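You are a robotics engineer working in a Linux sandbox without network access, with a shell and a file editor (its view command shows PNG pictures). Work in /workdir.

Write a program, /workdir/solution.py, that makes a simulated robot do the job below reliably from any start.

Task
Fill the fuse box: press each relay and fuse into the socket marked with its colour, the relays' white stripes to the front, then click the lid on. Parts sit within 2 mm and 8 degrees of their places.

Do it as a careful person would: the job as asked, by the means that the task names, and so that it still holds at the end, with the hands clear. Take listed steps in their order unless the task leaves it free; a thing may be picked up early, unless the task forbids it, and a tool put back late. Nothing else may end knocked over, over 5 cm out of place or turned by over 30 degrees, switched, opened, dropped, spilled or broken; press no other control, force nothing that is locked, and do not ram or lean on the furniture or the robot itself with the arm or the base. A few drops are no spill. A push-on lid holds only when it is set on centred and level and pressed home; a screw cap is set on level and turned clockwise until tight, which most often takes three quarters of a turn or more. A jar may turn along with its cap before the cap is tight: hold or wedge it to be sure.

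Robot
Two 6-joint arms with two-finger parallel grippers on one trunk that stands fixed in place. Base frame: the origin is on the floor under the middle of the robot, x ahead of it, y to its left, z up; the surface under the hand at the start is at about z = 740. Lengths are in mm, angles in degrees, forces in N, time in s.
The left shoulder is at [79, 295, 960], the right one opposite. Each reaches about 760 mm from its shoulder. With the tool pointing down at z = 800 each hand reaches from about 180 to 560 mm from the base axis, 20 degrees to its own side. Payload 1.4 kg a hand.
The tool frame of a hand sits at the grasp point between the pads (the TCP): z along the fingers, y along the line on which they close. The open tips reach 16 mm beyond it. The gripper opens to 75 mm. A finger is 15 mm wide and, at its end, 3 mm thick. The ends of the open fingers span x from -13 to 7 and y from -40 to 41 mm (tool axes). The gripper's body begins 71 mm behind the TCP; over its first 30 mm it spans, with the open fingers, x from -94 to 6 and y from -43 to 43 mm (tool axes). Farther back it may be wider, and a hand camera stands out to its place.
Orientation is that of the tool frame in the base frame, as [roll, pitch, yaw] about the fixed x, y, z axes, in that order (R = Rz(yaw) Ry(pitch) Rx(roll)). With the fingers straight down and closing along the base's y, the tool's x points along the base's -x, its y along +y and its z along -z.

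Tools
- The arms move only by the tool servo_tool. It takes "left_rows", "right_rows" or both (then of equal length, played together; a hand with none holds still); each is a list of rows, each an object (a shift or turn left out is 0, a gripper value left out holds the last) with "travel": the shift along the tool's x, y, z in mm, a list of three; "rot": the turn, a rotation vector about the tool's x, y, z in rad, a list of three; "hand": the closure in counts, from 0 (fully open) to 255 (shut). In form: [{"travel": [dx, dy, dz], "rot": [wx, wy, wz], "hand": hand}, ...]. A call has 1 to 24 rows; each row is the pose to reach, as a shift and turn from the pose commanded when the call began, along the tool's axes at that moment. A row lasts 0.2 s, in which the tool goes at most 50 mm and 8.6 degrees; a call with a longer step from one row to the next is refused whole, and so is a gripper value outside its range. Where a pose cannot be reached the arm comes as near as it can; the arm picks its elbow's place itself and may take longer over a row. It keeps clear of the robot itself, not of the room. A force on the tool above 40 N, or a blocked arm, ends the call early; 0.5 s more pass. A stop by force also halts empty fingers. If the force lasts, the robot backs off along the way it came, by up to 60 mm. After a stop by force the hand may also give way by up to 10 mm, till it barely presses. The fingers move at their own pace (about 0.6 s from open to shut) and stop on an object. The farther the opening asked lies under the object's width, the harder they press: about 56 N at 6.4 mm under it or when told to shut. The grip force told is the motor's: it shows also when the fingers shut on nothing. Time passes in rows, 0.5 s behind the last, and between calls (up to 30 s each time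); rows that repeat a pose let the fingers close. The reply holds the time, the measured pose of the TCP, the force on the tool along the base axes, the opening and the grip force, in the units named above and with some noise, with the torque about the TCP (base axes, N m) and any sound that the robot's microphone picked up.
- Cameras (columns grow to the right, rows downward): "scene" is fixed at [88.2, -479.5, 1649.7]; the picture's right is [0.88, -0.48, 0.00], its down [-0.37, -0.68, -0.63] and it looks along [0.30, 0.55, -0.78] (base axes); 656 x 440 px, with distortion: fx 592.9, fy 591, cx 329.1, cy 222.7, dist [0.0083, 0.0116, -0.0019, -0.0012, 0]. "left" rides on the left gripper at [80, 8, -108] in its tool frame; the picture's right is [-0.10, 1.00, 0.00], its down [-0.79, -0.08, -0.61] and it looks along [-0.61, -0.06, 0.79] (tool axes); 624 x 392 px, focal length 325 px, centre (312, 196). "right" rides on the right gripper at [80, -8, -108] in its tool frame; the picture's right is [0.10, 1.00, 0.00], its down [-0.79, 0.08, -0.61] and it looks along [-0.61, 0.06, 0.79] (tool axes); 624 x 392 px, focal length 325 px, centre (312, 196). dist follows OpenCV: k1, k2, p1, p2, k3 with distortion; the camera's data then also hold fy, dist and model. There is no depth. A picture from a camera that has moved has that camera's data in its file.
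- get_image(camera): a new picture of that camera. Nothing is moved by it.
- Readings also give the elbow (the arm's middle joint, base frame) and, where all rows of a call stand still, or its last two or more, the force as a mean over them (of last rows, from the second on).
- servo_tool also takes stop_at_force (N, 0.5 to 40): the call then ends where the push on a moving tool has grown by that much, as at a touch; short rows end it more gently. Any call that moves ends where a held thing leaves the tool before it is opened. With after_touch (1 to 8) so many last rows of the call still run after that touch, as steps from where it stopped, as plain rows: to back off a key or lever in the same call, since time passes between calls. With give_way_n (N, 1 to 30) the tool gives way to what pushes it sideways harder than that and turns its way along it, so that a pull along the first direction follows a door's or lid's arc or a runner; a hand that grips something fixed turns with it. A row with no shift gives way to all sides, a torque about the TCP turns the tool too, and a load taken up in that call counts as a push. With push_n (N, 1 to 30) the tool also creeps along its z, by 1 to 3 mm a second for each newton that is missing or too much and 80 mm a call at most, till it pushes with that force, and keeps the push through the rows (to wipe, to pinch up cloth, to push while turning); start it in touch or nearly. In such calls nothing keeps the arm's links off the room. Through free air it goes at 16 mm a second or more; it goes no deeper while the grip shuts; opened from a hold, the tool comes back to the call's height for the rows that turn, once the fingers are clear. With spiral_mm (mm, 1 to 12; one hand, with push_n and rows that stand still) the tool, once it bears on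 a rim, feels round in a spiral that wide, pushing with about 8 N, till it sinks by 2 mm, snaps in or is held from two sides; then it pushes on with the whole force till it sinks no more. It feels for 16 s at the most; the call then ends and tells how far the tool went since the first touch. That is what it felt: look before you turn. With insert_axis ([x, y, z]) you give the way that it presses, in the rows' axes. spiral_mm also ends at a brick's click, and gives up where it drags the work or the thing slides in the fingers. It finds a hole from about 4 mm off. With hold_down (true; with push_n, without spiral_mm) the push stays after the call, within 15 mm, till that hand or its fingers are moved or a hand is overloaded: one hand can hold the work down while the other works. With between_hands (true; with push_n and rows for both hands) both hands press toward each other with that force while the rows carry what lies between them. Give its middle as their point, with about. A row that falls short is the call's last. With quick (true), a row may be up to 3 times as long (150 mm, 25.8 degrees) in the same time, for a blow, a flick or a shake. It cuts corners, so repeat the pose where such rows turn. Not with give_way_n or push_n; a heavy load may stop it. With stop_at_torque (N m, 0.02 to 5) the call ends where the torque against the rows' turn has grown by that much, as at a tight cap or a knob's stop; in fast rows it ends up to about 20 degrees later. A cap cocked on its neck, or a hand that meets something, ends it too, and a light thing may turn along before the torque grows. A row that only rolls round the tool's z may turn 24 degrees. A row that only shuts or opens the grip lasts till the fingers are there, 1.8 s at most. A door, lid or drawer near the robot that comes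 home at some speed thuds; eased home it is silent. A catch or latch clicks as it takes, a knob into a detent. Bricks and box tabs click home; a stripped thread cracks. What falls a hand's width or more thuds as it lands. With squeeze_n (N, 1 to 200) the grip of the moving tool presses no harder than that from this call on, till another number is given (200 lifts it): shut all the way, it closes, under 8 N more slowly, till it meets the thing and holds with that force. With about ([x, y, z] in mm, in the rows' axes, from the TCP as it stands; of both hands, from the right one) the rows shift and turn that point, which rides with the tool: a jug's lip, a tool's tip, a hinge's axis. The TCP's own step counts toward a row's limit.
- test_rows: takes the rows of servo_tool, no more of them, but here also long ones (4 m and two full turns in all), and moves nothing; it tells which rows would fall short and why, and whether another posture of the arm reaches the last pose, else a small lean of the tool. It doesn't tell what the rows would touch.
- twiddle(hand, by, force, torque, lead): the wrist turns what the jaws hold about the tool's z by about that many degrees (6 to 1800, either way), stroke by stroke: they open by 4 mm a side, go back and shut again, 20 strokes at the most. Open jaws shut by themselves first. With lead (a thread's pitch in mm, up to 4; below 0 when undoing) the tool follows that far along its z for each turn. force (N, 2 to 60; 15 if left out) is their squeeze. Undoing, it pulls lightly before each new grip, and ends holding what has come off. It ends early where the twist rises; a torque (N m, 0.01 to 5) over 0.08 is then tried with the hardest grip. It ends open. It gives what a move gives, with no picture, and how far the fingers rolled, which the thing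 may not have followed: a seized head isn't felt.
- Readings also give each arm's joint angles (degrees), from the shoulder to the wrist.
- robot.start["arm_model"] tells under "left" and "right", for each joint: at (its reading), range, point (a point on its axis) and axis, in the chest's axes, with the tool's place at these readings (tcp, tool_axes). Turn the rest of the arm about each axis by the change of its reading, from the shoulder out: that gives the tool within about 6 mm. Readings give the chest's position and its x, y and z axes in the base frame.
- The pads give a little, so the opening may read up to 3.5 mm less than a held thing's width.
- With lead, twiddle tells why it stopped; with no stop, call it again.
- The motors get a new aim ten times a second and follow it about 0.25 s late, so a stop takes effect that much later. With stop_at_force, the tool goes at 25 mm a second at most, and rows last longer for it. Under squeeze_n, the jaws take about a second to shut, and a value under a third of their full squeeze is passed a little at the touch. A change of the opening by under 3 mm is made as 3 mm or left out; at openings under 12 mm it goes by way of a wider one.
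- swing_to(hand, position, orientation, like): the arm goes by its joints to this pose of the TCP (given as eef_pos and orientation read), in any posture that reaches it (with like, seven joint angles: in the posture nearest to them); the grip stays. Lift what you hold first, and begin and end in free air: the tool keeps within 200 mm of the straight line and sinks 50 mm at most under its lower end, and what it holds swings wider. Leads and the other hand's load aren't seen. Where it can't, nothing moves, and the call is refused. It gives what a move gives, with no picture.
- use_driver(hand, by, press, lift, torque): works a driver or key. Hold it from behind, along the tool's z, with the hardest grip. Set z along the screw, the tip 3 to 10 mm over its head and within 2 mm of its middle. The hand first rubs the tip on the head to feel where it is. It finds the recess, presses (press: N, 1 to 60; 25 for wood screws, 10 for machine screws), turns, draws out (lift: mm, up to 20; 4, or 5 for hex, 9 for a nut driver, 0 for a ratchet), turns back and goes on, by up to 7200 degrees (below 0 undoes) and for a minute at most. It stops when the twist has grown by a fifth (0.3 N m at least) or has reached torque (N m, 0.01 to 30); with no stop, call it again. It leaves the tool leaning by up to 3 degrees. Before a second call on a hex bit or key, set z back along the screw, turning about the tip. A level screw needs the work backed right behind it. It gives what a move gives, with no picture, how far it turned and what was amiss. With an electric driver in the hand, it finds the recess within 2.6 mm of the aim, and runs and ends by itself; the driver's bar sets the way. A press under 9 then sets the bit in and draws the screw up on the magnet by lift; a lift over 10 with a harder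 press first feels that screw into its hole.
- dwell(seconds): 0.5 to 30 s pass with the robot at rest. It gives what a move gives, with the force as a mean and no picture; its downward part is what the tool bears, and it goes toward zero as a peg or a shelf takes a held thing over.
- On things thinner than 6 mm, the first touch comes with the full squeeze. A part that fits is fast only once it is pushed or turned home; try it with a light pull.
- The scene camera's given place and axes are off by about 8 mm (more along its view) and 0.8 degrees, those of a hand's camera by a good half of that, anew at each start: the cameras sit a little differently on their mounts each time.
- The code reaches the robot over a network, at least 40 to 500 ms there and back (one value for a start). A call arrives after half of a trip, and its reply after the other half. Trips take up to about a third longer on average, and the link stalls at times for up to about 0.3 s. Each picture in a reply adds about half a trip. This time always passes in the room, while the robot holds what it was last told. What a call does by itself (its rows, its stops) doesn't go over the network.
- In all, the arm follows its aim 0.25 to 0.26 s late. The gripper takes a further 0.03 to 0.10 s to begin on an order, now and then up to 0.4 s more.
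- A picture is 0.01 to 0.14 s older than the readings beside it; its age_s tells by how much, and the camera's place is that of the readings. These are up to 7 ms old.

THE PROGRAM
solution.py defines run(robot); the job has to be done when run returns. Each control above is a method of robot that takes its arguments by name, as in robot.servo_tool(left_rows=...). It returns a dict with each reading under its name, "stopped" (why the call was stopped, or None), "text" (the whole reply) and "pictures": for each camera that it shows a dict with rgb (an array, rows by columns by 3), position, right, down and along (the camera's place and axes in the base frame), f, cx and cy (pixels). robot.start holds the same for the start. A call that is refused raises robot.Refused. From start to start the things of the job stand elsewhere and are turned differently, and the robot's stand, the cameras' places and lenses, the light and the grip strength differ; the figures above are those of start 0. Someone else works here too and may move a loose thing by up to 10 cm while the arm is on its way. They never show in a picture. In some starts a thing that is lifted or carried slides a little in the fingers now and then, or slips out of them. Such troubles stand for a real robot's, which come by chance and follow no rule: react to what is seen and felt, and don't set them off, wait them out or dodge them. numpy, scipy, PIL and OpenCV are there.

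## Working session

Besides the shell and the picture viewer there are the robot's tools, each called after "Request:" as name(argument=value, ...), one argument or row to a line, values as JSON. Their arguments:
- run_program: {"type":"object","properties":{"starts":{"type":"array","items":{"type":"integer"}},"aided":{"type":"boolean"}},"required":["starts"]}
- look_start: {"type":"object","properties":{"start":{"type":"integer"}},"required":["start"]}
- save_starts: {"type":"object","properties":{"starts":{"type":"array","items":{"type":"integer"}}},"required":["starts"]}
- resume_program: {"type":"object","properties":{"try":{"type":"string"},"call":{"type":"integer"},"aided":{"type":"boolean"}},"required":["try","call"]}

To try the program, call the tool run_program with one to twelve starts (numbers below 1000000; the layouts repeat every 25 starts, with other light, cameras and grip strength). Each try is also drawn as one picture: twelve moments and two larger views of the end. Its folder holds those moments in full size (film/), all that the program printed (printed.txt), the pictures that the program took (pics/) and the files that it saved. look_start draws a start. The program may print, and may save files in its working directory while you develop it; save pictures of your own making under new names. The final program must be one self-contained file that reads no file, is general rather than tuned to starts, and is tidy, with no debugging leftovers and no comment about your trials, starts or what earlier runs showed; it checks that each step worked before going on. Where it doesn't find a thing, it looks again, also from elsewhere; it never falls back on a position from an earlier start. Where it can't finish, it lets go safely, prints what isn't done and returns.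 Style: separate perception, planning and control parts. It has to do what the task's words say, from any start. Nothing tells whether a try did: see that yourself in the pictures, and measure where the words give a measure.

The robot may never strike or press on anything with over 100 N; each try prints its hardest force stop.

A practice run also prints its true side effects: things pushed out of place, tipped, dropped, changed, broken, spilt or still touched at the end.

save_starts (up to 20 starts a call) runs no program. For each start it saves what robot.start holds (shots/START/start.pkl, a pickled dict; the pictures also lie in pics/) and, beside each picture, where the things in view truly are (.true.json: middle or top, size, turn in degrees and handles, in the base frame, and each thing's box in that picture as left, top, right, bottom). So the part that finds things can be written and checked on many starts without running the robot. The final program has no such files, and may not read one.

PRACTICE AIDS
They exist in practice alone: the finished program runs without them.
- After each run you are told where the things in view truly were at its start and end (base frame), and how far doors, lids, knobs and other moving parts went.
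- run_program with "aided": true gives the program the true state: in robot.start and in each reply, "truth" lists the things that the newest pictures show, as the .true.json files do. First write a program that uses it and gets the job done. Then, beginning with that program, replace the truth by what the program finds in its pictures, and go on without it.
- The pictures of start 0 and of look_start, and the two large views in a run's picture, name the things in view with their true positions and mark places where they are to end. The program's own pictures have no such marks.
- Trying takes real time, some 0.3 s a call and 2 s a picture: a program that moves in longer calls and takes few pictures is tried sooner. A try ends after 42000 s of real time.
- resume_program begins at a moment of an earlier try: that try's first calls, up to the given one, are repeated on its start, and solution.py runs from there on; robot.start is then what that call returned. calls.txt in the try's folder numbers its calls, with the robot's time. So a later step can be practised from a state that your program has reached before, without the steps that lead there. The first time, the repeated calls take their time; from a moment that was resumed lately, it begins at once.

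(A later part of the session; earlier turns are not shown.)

View /workdir/view/a.png

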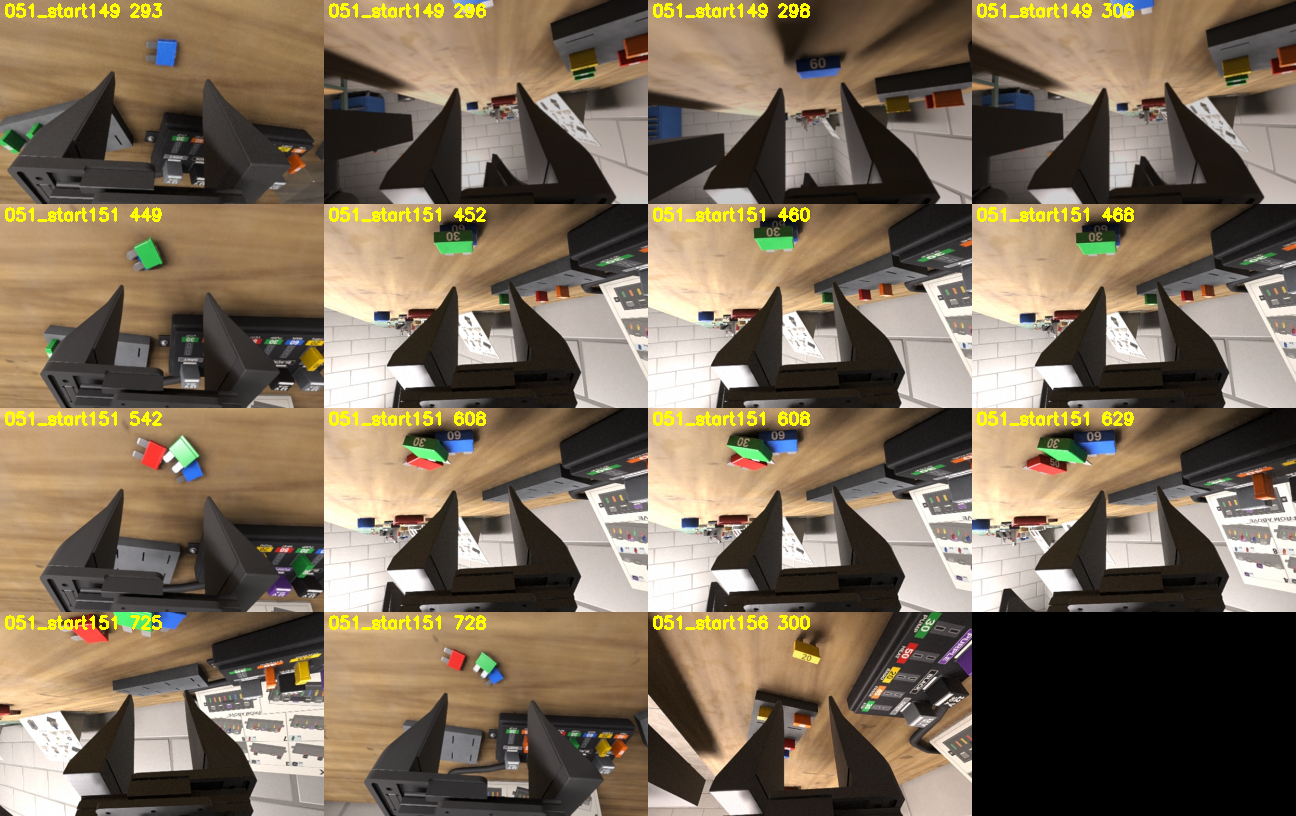

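```bash
cd /workdir && python dev/dig.py 051_start152 | head -24 | cut -c1-200; python dev/dig.py 051_start149 | grep -E "STRAY|REGRASP|DRAG|PRINT|LAY" | cut -c1-200 | sed -n 1,70p
```

```text
===== /workdir/runs/051_start152
[42 86s] REPLY ['stopped in row 15 (left hand): the held thing left the tool; the commanded pose is now the measured one']
[42 86s] PRINT Setback: the grey relay slipped out of the fingers.
[44 90s] FOUND relay holder [None, None, 'black', 'purple', 'black']
[51 106s]   identify [ 680.14 -127.36  740.  ] None
[56 119s]   identify [677.16 163.37 740.  ] None
[63 134s]   identify [459.86 -70.1  740.  ] None
[72 158s]   identify [394.02 368.56 761.4 ] None
[74 170s]   identify [342.87 346.78 761.4 ] None
[76 185s]   identify [631.57   3.79 740.  ] None
[81 199s]   identify [342.27 377.5  761.4 ] None
[83 214s]   identify [402.13 422.44 761.4 ] None
[85 222s]   identify [348.75 431.8  761.4 ] None
[91 243s]   identify [673.12 271.85 740.  ] None
[93 246s]   identify [ 402.36 -136.22  760.98] None
[99 281s]   identify [ 455.97 -150.61  760.98] None
[105 310s]   identify [ 649.87 -117.88  740.  ] None
[107 314s]   identify [ 391.13 -180.51  760.98] None
[113 355s]   identify [ 442.81 -194.73  760.98] None
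[121 381s]   identify [ 403.42 -248.85  760.98] None
[127 392s]   identify [505.15 231.45 740.  ] None
[130 402s]   identify [615.39 179.46 740.  ] None
[137 418s]   identify [446.57 151.34 740.  ] None
[146 440s]   identify [591.69 -76.33 740.  ] None
[16 37s] STRAY green fuse None []
[239 520s] LAY blue
[254 551s] STRAY blue fuse (array([ 349.81, -294.83,  736.96,   -0.  ,   -0.  , -158.6 ]), 'pins', array([ 0.36, -0.93, -0.  ])) [([352.0, -286.0, 744.0], -63.0, 90)]
[254 551s] REGRASP ('right', 30.0, 'yaw -69 lean -7', 'leeway 16.5', '->', (array([ 370. , -161. ,  744.5]), array([-0., -1., -0.]), 'yaw -90 lean -7'), '0.8')
[258 572s] PRINT Setback: the blue fuse has moved.
[262 580s] STRAY blue fuse (array([ 349.86, -295.74,  737.14,   -0.  ,   -0.  , -158.2 ]), 'pins', array([ 0.37, -0.93, -0.  ])) [([352.0, -286.0, 744.0], -63.0, 90)]
[262 580s] REGRASP ('right', 30.0, 'yaw 112 lean -7', 'leeway 16.5', '->', (array([ 364.5 , -159.53,  744.5 ]), array([-0.5 , -0.87, -0.  ]), 'yaw 60 lean -7'), '-3.2')
[278 628s] STRAY blue fuse (array([ 375.74, -151.14,  735.33,    0.  ,    0.  ,  149.84]), 'pins', array([-0.5 , -0.86, -0.  ])) [([364.0, -140.0, 744.0], -113.0, 90)]
[278 628s] REGRASP ('right', 30.0, 'yaw 60 lean -7', 'leeway 16.5', '->', (array([ 370. , -161. ,  744.5]), array([-0., -1., -0.]), 'yaw 90 lean -7'), '-7.2')
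[293 671s] STRAY blue fuse (array([ 368.86, -150.83,  738.65,   -0.  ,   -0.  , -178.71]), 'pins', array([ 0.02, -1.  , -0.  ])) [([362.0, -140.0, 744.0], -83.0, 90)]
[293 671s] REGRASP ('left', 30.0, 'yaw -89 lean 45', 'leeway 6.6', '->', 'fuse place 3 of the fuse box', '12.8')
[298 692s] PRINT Setback: the blue fuse has moved.
[303 704s] STRAY blue fuse (array([ 368.97, -150.76,  738.62,   -0.  ,   -0.  , -178.91]), 'pins', array([ 0.02, -1.  , -0.  ])) [([362.0, -140.0, 744.0], -83.0, 90)]
[303 704s] REGRASP ('left', 30.0, 'yaw -89 lean 45', 'leeway 6.6', '->', 'fuse place 3 of the fuse box', '12.6')
[306 721s] PRINT Setback: the blue fuse has moved.
[311 734s] STRAY blue fuse (array([ 368.58, -150.03,  738.85,   -0.  ,   -0.  , -178.57]), 'pins', array([ 0.02, -1.  , -0.  ])) [([362.0, -140.0, 744.0], -83.0, 90)]
[311 734s] REGRASP ('left', 30.0, 'yaw -89 lean 45', 'leeway 6.6', '->', 'fuse place 3 of the fuse box', '12.5')
[314 750s] PRINT Setback: the blue fuse has moved.
[404 938s] LAY green
[419 968s] STRAY blue fuse (array([ 371.24, -146.99,  738.26,   -0.  ,   -0.  , -178.61]), 'pins', array([ 0.02, -1.  , -0.  ])) [([362.0, -140.0, 744.0], -83.0, 90)]
[419 968s] REGRASP ('left', 30.0, 'yaw -89 lean 45', 'leeway 6.6', '->', 'fuse place 3 of the fuse box', '22.2')
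[477 1150s] PRINT Setback: the blue fuse doesn't go into fuse place 3 of the fuse box.
[485 1167s] STRAY blue fuse (array([ 370.62,   94.17,  738.12,   -0.  ,   -0.  , -175.11]), 'pins', array([ 0.09, -1.  , -0.  ])) [([359.0, 85.0, 744.0], 90.0, 90)]
[485 1167s] REGRASP ('left', 30.0, 'yaw -85 lean 45', 'leeway 6.6', '->', 'fuse place 3 of the fuse box', '11.4')
[542 1350s] PRINT Setback: the blue fuse doesn't go into fuse place 3 of the fuse box.
[550 1367s] STRAY blue fuse (array([ 372.42,   69.48,  748.55,   -0.  ,   -0.  , -177.54]), 'pins', array([ 0., -0.,  1.])) [([360.0, 67.0, 757.0], -90.0, 0)]
[550 1367s] REGRASP None
[550 1367s] DRAG left yaw -75 lean 16 [ -0. -70.   0.]
[563 1410s] STRAY blue fuse (array([ 371.25,   67.55,  748.5 ,   -0.  ,   -0.  , -177.82]), 'pins', array([ 0., -0.,  1.])) [([360.0, 67.0, 757.0], -90.0, 0)]
[563 1410s] REGRASP None
[563 1410s] DRAG left yaw -75 lean 16 [ -0. -70.   0.]
[576 1452s] STRAY blue fuse (array([ 371.96,   66.93,  748.56,   -0.  ,   -0.  , -177.74]), 'pins', array([ 0., -0.,  1.])) [([360.0, 67.0, 757.0], -90.0, 0)]
[576 1452s] REGRASP None
[576 1452s] DRAG left yaw -75 lean 16 [ -0. -70.   0.]
[589 1496s] STRAY blue fuse (array([ 371.69,   67.  ,  748.88,   -0.  ,   -0.  , -177.75]), 'pins', array([ 0., -0.,  1.])) [([360.0, 67.0, 757.0], -90.0, 0)]
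[589 1496s] REGRASP None
[589 1496s] DRAG left yaw -75 lean 16 [ -0. -70.   0.]
[602 1538s] STRAY blue fuse (array([ 371.95,   67.24,  748.68,   -0.  ,   -0.  , -177.64]), 'pins', array([ 0., -0.,  1.])) [([360.0, 67.0, 757.0], -90.0, 0)]
[602 1538s] REGRASP None
[602 1538s] DRAG left yaw -75 lean 16 [ -0. -70.   0.]
[615 1581s] STRAY blue fuse (array([ 371.61,   66.66,  748.81,   -0.  ,   -0.  , -177.8 ]), 'pins', array([ 0., -0.,  1.])) [([360.0, 67.0, 757.0], -90.0, 0)]
[615 1581s] REGRASP None
[615 1581s] DRAG left yaw -75 lean 16 [ -0. -70.   0.]
[619 1606s] PRINT Setback: the blue fuse has moved.
[623 1613s] STRAY blue fuse (array([ 372.62,   69.38,  748.55,   -0.  ,   -0.  , -177.91]), 'pins', array([ 0., -0.,  1.])) [([360.0, 67.0, 757.0], -90.0, 0)]
[623 1613s] REGRASP None
[623 1613s] DRAG left yaw -75 lean 16 [ -0. -70.   0.]
[636 1656s] STRAY blue fuse (array([ 372.07,   69.15,  748.98,   -0.  ,   -0.  , -175.27]), 'pins', array([ 0., -0.,  1.])) [([360.0, 67.0, 757.0], -90.0, 0)]
[636 1656s] REGRASP None
[636 1656s] DRAG left yaw -75 lean 16 [ -0. -70.   0.]
[649 1697s] STRAY blue fuse (array([ 371.67,   67.72,  748.81,   -0.  ,   -0.  , -177.62]), 'pins', array([ 0., -0.,  1.])) [([360.0, 67.0, 757.0], -90.0, 0)]
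[649 1697s] REGRASP None
[649 1697s] DRAG left yaw -75 lean 16 [ -0. -70.   0.]
[662 1738s] STRAY blue fuse (array([ 371.94,   67.53,  748.93,   -0.  ,   -0.  , -177.74]), 'pins', array([ 0., -0.,  1.])) [([360.0, 67.0, 757.0], -90.0, 0)]
[662 1738s] REGRASP None
[662 1738s] DRAG left yaw -75 lean 16 [ -0. -70.   0.]
[675 1782s] STRAY blue fuse (array([ 371.89,   67.6 ,  748.91,   -0.  ,   -0.  , -177.49]), 'pins', array([ 0., -0.,  1.])) [([360.0, 67.0, 757.0], -90.0, 0)]
[675 1782s] REGRASP None
[675 1782s] DRAG left yaw -75 lean 16 [ -0. -70.   0.]
[688 1825s] STRAY blue fuse (array([ 371.95,   67.52,  748.92,   -0.  ,   -0.  , -177.65]), 'pins', array([ 0., -0.,  1.])) [([360.0, 67.0, 757.0], -90.0, 0)]
[688 1825s] REGRASP None
[688 1825s] DRAG left yaw -75 lean 16 [ -0. -70.   0.]
[708 1883s] STRAY green fuse (array([ 364.93, -335.79,  746.64,   -0.  ,   -0.  , -158.96]), 'pins', array([ 0., -0.,  1.])) [([357.0, -328.0, 757.0], -62.0, 0)]
[708 1883s] REGRASP None
[708 1883s] DRAG right yaw -75 lean 8 [ 0. 70.  0.]
[721 1923s] STRAY green fuse (array([ 362.78, -339.29,  748.53,   -0.  ,   -0.  , -157.44]), 'pins', array([ 0., -0.,  1.])) [([357.0, -328.0, 757.0], -62.0, 0)]
[721 1923s] REGRASP None
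[721 1923s] DRAG right yaw -75 lean 8 [ 0. 70.  0.]
[734 1965s] STRAY green fuse (array([ 363.26, -337.74,  748.4 ,   -0.  ,   -0.  , -156.98]), 'pins', array([ 0., -0.,  1.])) [([357.0, -328.0, 757.0], -62.0, 0)]
[734 1965s] REGRASP NoneTraceback (most recent call last):
  File "/workdir/dev/dig.py", line 24, in <module>
    if show and body!=prev: print(l[:230]); prev=body
                            ~~~~~^^^^^^^^^
BrokenPipeError: [Errno 32] Broken pipe
```

```bash
cd /workdir && ls src dev keep && wc -l src/*.py
```

```text
dev:
bundle.py
cases.pkl
crop.py
dbg.py
dig.py
e1.py
e2.py
e3.py
ed.py
ent.py
ent2.py
fits0.pkl
fits1.pkl
head.py
kin.py
layouts.pkl
lib.py
lying.pkl
map.pkl
mk.sh
mm.py
mont.py
mont2.py
pics.py
replay.py
rp.py
scans_028_start1.pkl
scans_028_start2.pkl
scans_028_start4.pkl
scans_028_start7.pkl
show.py
strays.pkl
strays21.pkl
strays27.pkl
t1.py
t10.py
t100.py
t101.py
t102.py
t103.py
t104.py
t105.py
t106.py
t107.py
t108.py
t109.py
t11.py
t110.py
t111.py
t112.py
t113.py
t114.py
t115.py
t116.py
t117.py
t118.py
t119.py
t12.py
t120.py
t121.py
t122.py
t123.py
t124.py
t125.py
t126.py
t127.py
t13.py
t14.py
t15.py
t16.py
t17.py
t18.py
t19.py
t2.py
t20.py
t21.py
t22.py
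t23.py
t24.py
t25.py
t26.py
t27.py
t28.py
t29.py
t3.py
t30.py
t31.py
t32.py
t33.py
t34.py
t35.py
t36.py
t37.py
t38.py
t39.py
t4.py
t40.py
t41.py
t42.py
t43.py
t44.py
t45.py
t46.py
t47.py
t48.py
t49.py
t5.py
t50.py
t51.py
t52.py
t53.py
t54.py
t55.py
t56.py
t57.py
t58.py
t59.py
t6.py
t60.py
t61.py
t62.py
t63.py
t7.py
t70.py
t71.py
t72.py
t73.py
t74.py
t75.py
t76.py
t77.py
t8.py
t80.py
t81.py
t82.py
t83.py
t84.py
t85.py
t86.py
t87.py
t88.py
t9.py
t90.py
t91.py
t92.py
t93.py
t94.py
t95.py
t96.py
t97.py
t98.py
t99.py
var.py
x0.py
x1.py
x1h.py
x2.py
x3.py
x4.py
x5.py
z_cfg.py
z_data.py
z_drop.py
z_drop2.py
z_ent.py
z_flip.py
z_high.py
z_lay.py
z_lid.py
z_push.py
z_slip.py
z_strand.py
z_stray.py
z_swept.py

keep:
solution034.py
solution041.py
solution047.py
src015
src019
src024
src025
src028
src029
src030
src030t
src031
src034
src039
src041
src047

src:
a_geometry.py
b_shapes.py
c_vision.py
d_camera.py
e_colours.py
f_things.py
g_strays.py
k_plan.py
l_regrasp.py
m_arm.py
p_skills.py
y_run.py
   86 src/a_geometry.py
  186 src/b_shapes.py
  274 src/c_vision.py
   50 src/d_camera.py
   88 src/e_colours.py
  260 src/f_things.py
  161 src/g_strays.py
  172 src/k_plan.py
  146 src/l_regrasp.py
  193 src/m_arm.py
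  442 src/p_skills.py
   28 src/y_run.py
 2086 total
```

```bash
cd /workdir && cat src/a_geometry.py src/b_shapes.py src/c_vision.py
```

```text
"""Fill a fuse box with relays and fuses, then click its lid on."""
import copy
from collections import Counter, namedtuple
from functools import cache
from itertools import pairwise, permutations, product

import cv2
import numpy as np
from scipy.ndimage import maximum_filter
from scipy.spatial.transform import Rotation

# ======================================================================================
# Geometry. Lengths are in mm, angles in degrees; a pose is a 4x4 matrix.
# A thing's own frame has x to its rear, y to its left and z up.
# ======================================================================================

X, Y, Z = np.eye(3)
POINTING_DOWN = np.diag([-1.0, 1.0, -1.0])


def pose(place=(0, 0, 0), turn=np.eye(3)):
    matrix = np.eye(4)
    matrix[:3, :3], matrix[:3, 3] = turn, place
    return matrix


def turn_about(vector):
    return Rotation.from_rotvec(vector, degrees=True).as_matrix()


def turn_vector(matrix):
    return Rotation.from_matrix(matrix[:3, :3]).as_rotvec(degrees=True)


def inverse(matrix):
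    back = matrix[:3, :3].T
    return pose(-back @ matrix[:3, 3], back)


def apply(matrix, points):
    return np.asarray(points, float) @ matrix[:3, :3].T + matrix[:3, 3]


def shifted(matrix, shift):
    """The same pose, moved along the base axes."""
    return pose(shift) @ matrix


def raised(matrix, z):
    """The same pose, lifted to a height if it is below that."""
    return shifted(matrix, Z * max(z - matrix[2, 3], 0))


def level_pose(place, yaw):
    return pose(place, turn_about(Z * yaw))


def yaw_of(matrix):
    return np.degrees(np.arctan2(matrix[1, 0] - matrix[0, 1], matrix[0, 0] + matrix[1, 1]))


def difference(first, second):
    """Shift and turn vector, along the base axes, that lead from one pose to another."""
    return second[:3, 3] - first[:3, 3], turn_vector(second[:3, :3] @ first[:3, :3].T)


def unit(vectors):
    return vectors / (np.linalg.norm(vectors, axis=-1, keepdims=True) + 1e-9)


def hand_pose(place, yaw, lean):
    """The tool with its fingers down, leaning forward by lean, and its camera toward the front."""
    return pose(place, turn_about(Z * yaw) @ turn_about(-Y * lean) @ POINTING_DOWN)


def steps_between(first, second, pace, turn_pace):
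    """How many steps of at most this shift and this turn lie between two poses."""
    shift, turn = difference(first, second)
    return max(np.linalg.norm(shift) / pace, np.linalg.norm(turn) / turn_pace, 1e-6)


def between(first, second, share):
    shift, turn = difference(first, second)
    return pose(first[:3, 3] + share * shift, turn_about(share * turn) @ first[:3, :3])


# ======================================================================================
# Perception: what the things look like
# ======================================================================================

BENCH_Z = 740.0
PAINT = {
    "orange": (240, 115, 35), "yellow": (235, 200, 30), "green": (35, 175, 75),
    "red": (215, 30, 35), "blue": (35, 105, 220), "purple": (115, 55, 175),
    "grey": (150, 150, 150), "black": (45, 45, 45), "white": (230, 230, 230),
    "wood": (160, 134, 96), "holder": (108, 108, 108), "box": (58, 58, 58),
    "socket": (112, 112, 116), "handle": (60, 60, 64), "print": (170, 170, 170),
    "some fuse": (220, 110, 35), "some relay": (110, 105, 115), "clear": (146, 128, 104), "pin": (160, 160, 160),
}
BRIGHTER = np.ones(3) / np.sqrt(3)
ANY_CONTRAST = np.zeros(3)
CORNER_SIGNS = np.array([(a, b, c) for a in (-1, 1) for b in (-1, 1) for c in (-1, 1)])


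def contrast_of(colour):
    """The direction in colour space in which a paint stands out from dull surroundings."""
    chroma = np.array(PAINT[colour], float) - np.mean(PAINT[colour])
    if colour == "clear":
        return unit(np.array([-1.0, 0.0, 1.0]))
    if colour.startswith("some") or np.linalg.norm(chroma) < 50:
        return ANY_CONTRAST
    return unit(chroma)


class Block:
    """A box with rounded edges, set in its shape's frame by a pose.

    creases: edges between two seen faces show too. joined: the top (1) or bottom (-1) edges don't show.
    """

    def __init__(self, place, size, colour, radius=0.0, creases=False, joined=0, weight=1.0):
        self.pose = pose(place)
        self.half = np.array(size, float) / 2
        self.colour, self.radius, self.creases, self.joined, self.weight = colour, radius, creases, joined, weight

    def corners(self, margin=0.0):
        return apply(self.pose, CORNER_SIGNS * (self.half + margin))

    def faces(self, eye):
        """Outline and paint of each face that is turned to the eye."""
        local = apply(inverse(self.pose), eye)
        for axis in range(3):
            if abs(local[axis]) > self.half[axis]:
                side = CORNER_SIGNS[:, axis] == np.sign(local[axis])
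                shade = 0.65 + 0.35 * abs(self.pose[2, axis])
                yield self.corners()[side][[0, 1, 3, 2]], np.array(PAINT[self.colour]) * shade

    def lines(self, eye):
        """The edges seen from the eye: ends, outward direction, radius, contrast, weight."""
        local, core = apply(inverse(self.pose), eye), self.half - self.radius
        for along in range(3):
            a, b = (along + 1) % 3, (along + 2) % 3
            for signs in ((-1, -1), (-1, 1), (1, -1), (1, 1)):
                seen = [s * local[k] > self.half[k] for s, k in zip(signs, (a, b))]
                out = np.zeros(3)
                out[[a, b]] = signs
                if not any(seen) or (all(seen) and not self.creases) or out[2] * self.joined > 0:
                    continue
                reach = np.eye(3)[along] * core[along]
                ends = apply(self.pose, [out * core - reach, out * core + reach])
                contrast = ANY_CONTRAST if all(seen) else contrast_of(self.colour)
                yield ends, self.pose[:3, :3] @ out, self.radius, contrast, self.weight

    def hides(self, eye, points, margin):
        """Which points lie behind this block, grown by the margin."""
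        back = inverse(self.pose)
        start = apply(back, eye)
        ray = apply(back, points) - start + 1e-9
        low, high = (-self.half - margin - start) / ray, (self.half + margin - start) / ray
        enter, leave = np.minimum(low, high).max(1), np.maximum(low, high).min(1)
        return (enter < leave) & (leave > 0) & (enter < 1 - (2 * margin + 2) / np.linalg.norm(ray, axis=1))


class Mark:
    """A printed rectangle on a face; sides names its clean edges: front, rear, left, right."""

    def __init__(self, place, size, colour, sides="frlr", weight=1.0):
        self.pose = pose(place)
        self.half = np.array([size[0], size[1], 0.0]) / 2
        self.colour, self.sides, self.weight = colour, sides, weight

    def faces(self, eye):
        if apply(inverse(self.pose), eye)[2] > 0:
            yield apply(self.pose, CORNER_SIGNS[[0, 2, 6, 4]] * self.half), np.array(PAINT[self.colour])

    def lines(self, eye):
        if unit(apply(inverse(self.pose), eye))[2] < 0.1:
            return
        for flag, out, along in zip(self.sides, (-X, X, Y, -Y), (Y, Y, X, X)):
            if flag != "-":
                ends = apply(self.pose, [(out - along) * self.half, (out + along) * self.half])
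                yield ends, self.pose[:3, :3] @ out, 0.0, BRIGHTER, self.weight


def placed(pieces, where):
    """Fresh pieces of a part, moved to their place in a larger shape."""
    for piece in pieces:
        piece.pose = where @ piece.pose
    return pieces


class Relay:
    """A kind of part. Its origin is the middle of its body's underside; its pins reach below that.

    pieces gives its shape, as it shows from close by or from afar.
    """
    name, colours = "relay", ("black", "grey", "purple")
    length, width, height, pins = 28.0, 28.0, 26.0, 12.0
    blades = [(-8, 0, 6.3, 0.8), (0, 8.4, 6.3, 0.8), (0, -8.4, 6.3, 0.8), (8.5, 0, 0.8, 6.3)]

    @staticmethod
    def pieces(colour, close=False):
        return [Block((0, 0, 13), (27.8, 27.8, 26), colour, radius=1.5),
                Mark((-9.7, 0, 26), (5.35, 22.4), "white"),
                Mark((5, 0, 26), (12, 17), "print" if colour == "grey" else "socket", sides="----")]


class Fuse:
    """The other kind of part."""
    name, colours = "fuse", ("yellow", "green", "orange", "red", "blue")
    length, width, height, pins = 30.0, 9.0, 22.0, 12.0
    blades = [(-8, 0, 8, 0.8), (8, 0, 8, 0.8)]

    @staticmethod
    def pieces(colour, close=False):
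        return [Block((0, 0, 9.25), (28.4, 8.1, 18.5), colour, radius=0.5, joined=1),
                Block((0, 0, 20.1), (29.9, 9.2, 3.2), "some fuse", 0.5, creases=close, joined=0 if close else -1)]


def whole_part(kind, colour):
    """A part with its pins, which show only while it is in no seat."""
    pieces = kind.pieces(colour)
    if kind is Fuse:
        pieces[1].colour = colour
    return pieces + [Block((x, y, -kind.pins / 2), (*size, kind.pins), "pin", joined=1, weight=0.5)
                     for x, y, *size in kind.blades]


HOLDER_HEIGHT = 20.0
HOLDER_SIZE = {Relay: (104, 160), Fuse: (106, 170)}
HOLDER_SLOTS = {Relay: [(-29, 58), (-29, 0), (-29, -58), (29, 29), (29, -29)],
                Fuse: [(x, y) for x in (-29, 29) for y in (69, 23, -23, -69)]}
BOX_HEIGHT = 36.0
SOCKETS = {Relay: [(31.5, 100.0 - 50 * i) for i in range(5)],
           Fuse: [(-22.55, 30.48 * (3.5 - i)) for i in range(8)]}
LABEL_X = {Relay: 4.4, Fuse: -44.7}


def holder_pieces(kind):
    """A holder's origin is the middle of its top."""
    return [Block((0, 0, -HOLDER_HEIGHT / 2), (*HOLDER_SIZE[kind], HOLDER_HEIGHT), "holder", creases=True)]


def label_mark(kind, y):
    if kind is Relay:
        return Mark((LABEL_X[Relay], y, 0), (10.9, 40.6), "print", sides="f-lr", weight=0.5)
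    return Mark((LABEL_X[Fuse], y, 0), (10.4, 24.5), "some fuse")


def box_pieces():
    """The box's origin is the middle of its printed top."""
    pieces = [Block((-1, 0, -BOX_HEIGHT / 2), (116, 254, BOX_HEIGHT), "box", weight=0),
              Block((-1, 0, 2 - BOX_HEIGHT), (30, 306, 4), "box", weight=0)]
    for x, y in SOCKETS[Fuse]:
        pieces += [Mark((x, y, 0), (31.3, 11.5), "socket", sides="-rlr"), label_mark(Fuse, y)]
    for x, y in SOCKETS[Relay]:
        pieces += [Mark((x, y, 0), (30.6, 30.6), "socket", sides="-rlr"),
                   Mark((14.1, y, 0), (4.2, 22.5), "white"), label_mark(Relay, y)]
    return pieces


LID_HEIGHT = 45.0
LID_HOME = pose((-1, 0, 35.8))
HANDLE = np.array([15.5, 66.0, 21.7])


def lid_pieces():
    """The lid's origin is the middle of its clear top, under the handle."""
    return [Block((0, 0, -LID_HEIGHT / 2), (125.3, 266, LID_HEIGHT), "clear", radius=2.0, weight=0.5),
            Block((0, 0, HANDLE[2] / 2), HANDLE, "handle", radius=2.0)]


# ======================================================================================
# Perception: finding a shape in a picture and fitting its pose
# ======================================================================================

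def colour_balance(picture):
    """Gains for red, green and blue that give the bench its usual colour."""
    rgb, gains = picture["rgb"][::2, ::2].reshape(-1, 3).astype(float), np.ones(3)
    for _ in range(3):
        red, green, blue = (rgb * gains).T
        wood = (red > 1.07 * green) & (green > 1.12 * blue) & (red < 2.3 * blue) & (red > 60)
        if wood.mean() > 0.02:
            gains = np.array(PAINT["wood"]) / np.median(rgb[wood], axis=0)
    return gains


class View:
    """One picture. told is the camera's pose by the readings; covered marks useless pixels."""

    def __init__(self, picture, balance):
        self.rgb = np.minimum(picture["rgb"] * balance, 255 * balance.min()).astype(np.float32)
        self.focal = np.array([picture["f"], picture.get("fy", picture["f"])])
        self.centre = np.array([picture["cx"], picture["cy"]]) - 0.5
        self.distortion = np.array(picture.get("dist", np.zeros(5)), float)
        axes = np.array([picture["right"], picture["down"], picture["along"]]).T
        self.told = pose(picture["position"], Rotation.from_matrix(axes).as_matrix())
        self.covered = np.zeros(self.rgb.shape[:2], np.uint8)

    def pixels(self, points):
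        """Where points given in the camera's frame show."""
        flat = points[..., :2] / np.maximum(points[..., 2:], 1e-3)
        if self.distortion.any():
            k1, k2, p1, p2, k3 = self.distortion
            x, y = np.clip(flat[..., 0], -2, 2), np.clip(flat[..., 1], -2, 2)
            r2 = x * x + y * y
            gain = 1 + r2 * (k1 + r2 * (k2 + r2 * k3))
            flat = np.stack([x * gain + 2 * p1 * x * y + p2 * (r2 + 2 * x * x),
                             y * gain + 2 * p2 * x * y + p1 * (r2 + 2 * y * y)], -1)
        return np.clip(flat * self.focal + self.centre, -5000, 5000)

    def colours(self, pixels, image=None):
        """The picture's values at a two-dimensional array of pixels."""
        image = self.rgb if image is None else image
        return cv2.remap(image, pixels.astype(np.float32), None, cv2.INTER_CUBIC, borderMode=cv2.BORDER_REPLICATE)

    def usable(self, pixels):
        rows, columns = self.covered.shape
        u, v = np.round(pixels[..., 0]).astype(int), np.round(pixels[..., 1]).astype(int)
        inside = (u >= 3) & (u < columns - 3) & (v >= 3) & (v < rows - 3)
        return inside & (self.covered[np.clip(v, 0, rows - 1), np.clip(u, 0, columns - 1)] == 0)

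    def cover(self, points, margin=3):
        """Mark the hull of points in the camera's frame as useless."""
        hull = cv2.convexHull(np.round(self.pixels(points)).astype(np.int32))
        cv2.fillConvexPoly(self.covered, hull, 1)
        cv2.polylines(self.covered, [hull], True, 1, 2 * margin + 1)


class EdgePoints:
    """Points along the edges of a shape that show in a view."""
    SPACING = 3.0

    def __init__(self, view, pieces, seen):
        eye = inverse(seen)[:3, 3]
        rows = []
        for owner, piece in enumerate(pieces):
            for ends, out, radius, contrast, weight in piece.lines(eye) if piece.weight else ():
                length = np.linalg.norm(np.diff(view.pixels(apply(seen, ends)), axis=0))
                if length < 4:
                    continue
                count = int(min((length - 4) / self.SPACING + 1, 60))
                share = (2 + (length - 4) * (np.arange(count) + 0.5) / count) / length
                points = ends[0] + share[:, None] * (ends[1] - ends[0])
                along = unit(ends[1] - ends[0])
                across = unit(np.cross(along, ends[0] - eye))
                across *= np.sign(across @ out)
                rest = np.r_[across, along, contrast, weight, owner]
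                rows.append(np.c_[points + radius * across, np.tile(rest, (count, 1))])
        table = np.vstack(rows) if rows else np.zeros((0, 14))
        in_camera = apply(seen, table[:, :3])
        keep = view.usable(view.pixels(in_camera)) & (in_camera[:, 2] > 20)
        for owner, piece in enumerate(pieces):
            if isinstance(piece, Block):
                keep &= ~piece.hides(eye, table[:, :3], 1.0) | (table[:, 13] == owner) | self.rests_on(piece, table)
        table = table[keep]
        self.points, self.across, self.along = table[:, :3], table[:, 3:6], table[:, 6:9]
        self.contrast, self.weight, self.owner = table[:, 9:12], table[:, 12], table[:, 13].astype(int)

    @staticmethod
    def rests_on(block, table):
        return apply(inverse(block.pose), table[:, :3])[:, 2] > block.half[2] - 0.7

    def normals(self, view, seen):
        """Each point's pixel and the outward direction there."""
        at = view.pixels(apply(seen, self.points))
        normal = unit(view.pixels(apply(seen, self.points + 0.1 * self.along)) - at)[:, ::-1] * (1, -1)
        outward = view.pixels(apply(seen, self.points + 0.1 * self.across)) - at
        return at, normal * np.sign((outward * normal).sum(1))[:, None]

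    def search(self, view, seen, reach):
        """For each point: the nearby edge in the picture, its normal, and how clear it is."""
        at, normal = self.normals(view, seen)
        tangent = normal[:, ::-1] * (1, -1)
        steps = np.arange(-2 * reach - 4, 2 * reach + 5) / 2
        line = at[:, None] + steps[None, :, None] * normal[:, None]
        profile = sum(view.colours(line + side * tangent[:, None]) for side in (-1.5, -0.5, 0.5, 1.5)) / 4
        slope = (profile[:, :-4] + profile[:, 1:-3] - profile[:, 3:-1] - profile[:, 4:]) / 3
        steps = steps[2:-2]
        directed = self.contrast.any(1)[:, None]
        response = np.where(directed, np.einsum("nsc,nc->ns", slope, self.contrast), np.linalg.norm(slope, axis=2))
        middle = response[:, 1:-1]
        peak = (middle >= response[:, :-2]) & (middle > response[:, 2:]) & (middle > 0)
        merit = peak * np.sqrt(np.maximum(middle, 0)) * np.exp(-0.5 * (steps[1:-1] / (0.8 * reach)) ** 2)
        best, each = merit.argmax(1) + 1, np.arange(len(at))
        before, top, after = (response[each, best + k] for k in (-1, 0, 1))
        offset = steps[best] + 0.25 * (before - after) / np.minimum(before - 2 * top + after, -1e-6)
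        clear = np.clip((top - 2.5) / 8, 0, 1) * (merit.max(1) > 0)
        return at + np.clip(offset, -reach - 1, reach + 1)[:, None] * normal, normal, clear


class Fit:
    """A shape's pose in the camera's frame, fitted to the edges in a view.

    freedom is how far the pose may be off the guess along and about the shape's x, y and z.
    support is the share of edge points that were found, count how many that is; strain is the squared
    distance from the guess in units of freedom.
    """

    def __init__(self, view, pieces, guess, freedom, reaches=(7, 5, 3, 2, 2), start=np.eye(4)):
        self.seen, self.support, self.count, self.strain = guess @ start, 0.0, 0, 0.0
        stiffness = np.diag(1 / np.array(freedom, float) ** 2)
        for reach in reaches:
            self.edges = EdgePoints(view, pieces, self.seen)
            if len(self.edges.points) < 6:
                self.support, self.count = 0.0, 0
                return
            targets, normals, clear = self.edges.search(view, self.seen, reach)
            for tolerance in (reach, reach / 2, reach / 3.5):
                errors = self.step(view, targets, normals, clear, tolerance, guess, stiffness)
            self.found = (np.abs(errors) < 0.9) & (clear > 0.15)
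            self.support, self.count = self.found.mean(), int(self.found.sum())
        off = inverse(guess) @ self.seen
        self.strain = np.sum((np.r_[off[:3, 3], turn_vector(off)] / freedom) ** 2)

    def step(self, view, targets, normals, clear, tolerance, guess, stiffness):
        """One step of robust least squares; gives the errors that are left, in pixels."""
        points = self.edges.points
        in_camera = apply(self.seen, points)
        errors = ((targets - view.pixels(in_camera)) * normals).sum(1)
        scaled = normals * view.focal / in_camera[:, 2:]
        push = np.c_[scaled, -(scaled * in_camera[:, :2]).sum(1) / in_camera[:, 2]] @ self.seen[:3, :3]
        jacobian = np.c_[push, np.cross(points, push) * np.pi / 180]
        weights = self.edges.weight * clear / (1 + (errors / tolerance) ** 2) ** 2
        off = inverse(guess) @ self.seen
        information = jacobian.T @ (jacobian * weights[:, None]) + stiffness
        pull = jacobian.T @ (errors * weights) - stiffness @ np.r_[off[:3, 3], turn_vector(off)]
        change = np.linalg.solve(information, pull)
        self.seen = self.seen @ pose(change[:3], turn_about(change[3:]))
        return errors - jacobian @ change


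def likely_poses(view, pieces, guess, span, turns=((0, 0, 0),), count=4):
    """The poses, shifted by up to span along the shape's axes, at which most of its edges meet contrast."""
    smooth = cv2.GaussianBlur(view.rgb, (0, 0), 1.5)
    slopes = [cv2.Sobel(smooth, cv2.CV_32F, 1 - k, k, scale=1 / 8) for k in (0, 1)]
    peaks = []
    for turn in turns:
        seen = guess @ pose(turn=turn_about(turn))
        edges = EdgePoints(view, pieces, seen)
        if len(edges.points) < 6:
            continue
        some = slice(None, None, len(edges.points) // 150 + 1)
        step = max(3.5 * np.median(apply(seen, edges.points)[:, 2]) / view.focal[0], max(span) / 12)
        grid = np.stack(np.meshgrid(*(np.arange(-(s // step), s // step + 1) * step for s in span), indexing="ij"), -1)
        pixels = view.pixels(apply(seen, edges.points[some]) + (grid.reshape(-1, 1, 3) @ guess[:3, :3].T))
        normal, contrast = edges.normals(view, seen)[1][some], edges.contrast[some]
        slope = -sum(view.colours(pixels, slopes[k]) * normal[:, k:k + 1] for k in (0, 1))
        response = np.where(contrast.any(1), (slope * contrast).sum(2), np.linalg.norm(slope, axis=2))
        scores = np.sqrt(np.clip(response, 0, 16)).mean(1).reshape(grid.shape[:3])
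        for at in map(tuple, np.argwhere(scores == maximum_filter(scores, 3))):
            peaks.append((scores[at], guess @ pose(grid[at], turn_about(turn))))
    return [place for _, place in sorted(peaks, key=lambda peak: -peak[0])[:count]]


def best_of(fits):
    return max(fits, key=lambda fit: fit.count * fit.support ** 2, default=None)


def align(view, pieces, guess, span, freedom, enough=0.88):
    """Fit a shape at a guess; where that fails, at the likeliest poses around it."""
    fit = Fit(view, pieces, guess, freedom)
    if fit.support >= enough:
        return fit
    starts = likely_poses(view, pieces, guess, span)
    return best_of([fit] + [Fit(view, pieces, start, freedom) for start in starts])


def tint(rgb):
    """A colour without its brightness."""
    rgb = np.asarray(rgb, np.float32) + 4
    return rgb / rgb.sum(-1, keepdims=True)


def shades(image):
    """How much like wood, how grey and how bright each pixel is; shadows change only the last."""
    near = [np.exp(-((tint(image) - tint(PAINT[name])) ** 2).sum(-1) / 0.065 ** 2) for name in ("wood", "white")]
    return 100 * np.dstack([*near, 0.6 * np.log(image.max(2) + 20.0)]).astype(np.float32)


def draw_flat(pieces, eye, half, cell):
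    """A shape on the bench as it shows from the eye on the level plane through its origin."""
    fine = 3
    size = (2 * np.array(half) + 1) * fine
    canvas = np.full((*size, 3), PAINT["wood"], np.uint8)
    order = sorted(pieces, key=lambda piece: (piece.pose[2, 3] + piece.half[2] > 1,
                                              isinstance(piece, Mark), -np.linalg.norm(piece.pose[:3, 3] - eye)))
    for piece in order:
        for outline, paint in piece.faces(eye):
            flat = eye[:2] + (outline[:, :2] - eye[:2]) * (eye[2] / (eye[2] - outline[:, 2:]))
            corners = (flat / cell * fine + (size - 1) / 2)[:, ::-1]
            cv2.fillConvexPoly(canvas, np.round(corners * 16).astype(np.int32), paint.tolist(), shift=4)
    return cv2.resize(shades(canvas), None, fx=1 / fine, fy=1 / fine, interpolation=cv2.INTER_AREA)


def likeness(image, valid, template):
    """Correlation of a template with the valid part of an image, lowered where little is valid."""
    def slide(picture, kernel):
        return cv2.matchTemplate(np.ascontiguousarray(picture), np.ascontiguousarray(kernel), cv2.TM_CCORR)

    ones = np.ones(template.shape[:2], np.float32)
    template = template - template.mean((0, 1))
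    image = (image - image[valid > 0].mean(0)) * valid[..., None]
    count = slide(valid, ones) + 1e-3
    cross, image_spread = slide(image, template), slide((image ** 2).sum(2), ones)
    template_spread = slide(valid, (template ** 2).sum(2))
    for channel in range(image.shape[2]):
        image_sum, template_sum = slide(image[..., channel], ones), slide(valid, template[..., channel])
        cross -= image_sum * template_sum / count
        image_spread -= image_sum ** 2 / count
        template_spread -= template_sum ** 2 / count
    score = cross / np.sqrt(np.maximum(image_spread, 30 * count) * np.maximum(template_spread, 30 * count))
    return score * np.sqrt(np.minimum(count / (0.6 * ones.size), 1))


def search_bench(view, camera, pieces, guess, span, turns, cell):
    """The likeliest level poses of a shape within span of a guess, tried at some turns; best first."""
    corners = np.vstack([piece.corners() for piece in pieces if isinstance(piece, Block)])
    half = np.ceil((np.abs(corners[:, :2]).max(0) + 14) / cell).astype(int)
    wide = half + int(np.ceil(span / cell))
    grid = np.dstack(np.meshgrid(*(np.arange(-n, n + 1) * cell for n in wide), [0.0], indexing="ij"))
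    distance = np.linalg.norm(camera[:3, 3] - guess[:3, 3])
    smooth = cv2.GaussianBlur(shades(view.rgb), (0, 0), max(0.5 * cell * view.focal[0] / distance, 0.5))
    peaks = []
    for turn in turns:
        frame = guess @ level_pose((0, 0, 0), turn)
        in_camera = apply(inverse(camera) @ frame, grid)
        pixels = view.pixels(in_camera)
        valid = (view.usable(pixels) & (in_camera[..., 2] > 20)).astype(np.float32)
        if valid.sum() < 100:
            continue
        template = draw_flat(pieces, apply(inverse(frame), camera[:3, 3]), half, cell)
        scores = likeness(view.colours(pixels, smooth), valid, cv2.GaussianBlur(template, (0, 0), 0.6))
        for at in np.argwhere((scores == cv2.dilate(scores, np.ones((5, 5)))) & (scores > 0.3)):
            peaks.append((scores[tuple(at)], frame @ pose((*((at - wide + half) * cell), 0))))
    return [place for _, place in sorted(peaks, key=lambda peak: -peak[0])]


def locate(view, camera, pieces, guess, span, turns, cell=3.0):
    """The best fit of a level shape near a guess, or None."""
    freedom = (15, 15, 15, 4, 4, 6)
    fit = best_of(Fit(view, pieces, inverse(camera) @ place, freedom, reaches=(12, 9, 7, 5, 3, 2, 2))
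                  for place in search_bench(view, camera, pieces, guess, span, turns, cell)[:6])
    return fit and align(view, pieces, fit.seen, (15, 15, 15), freedom)
```

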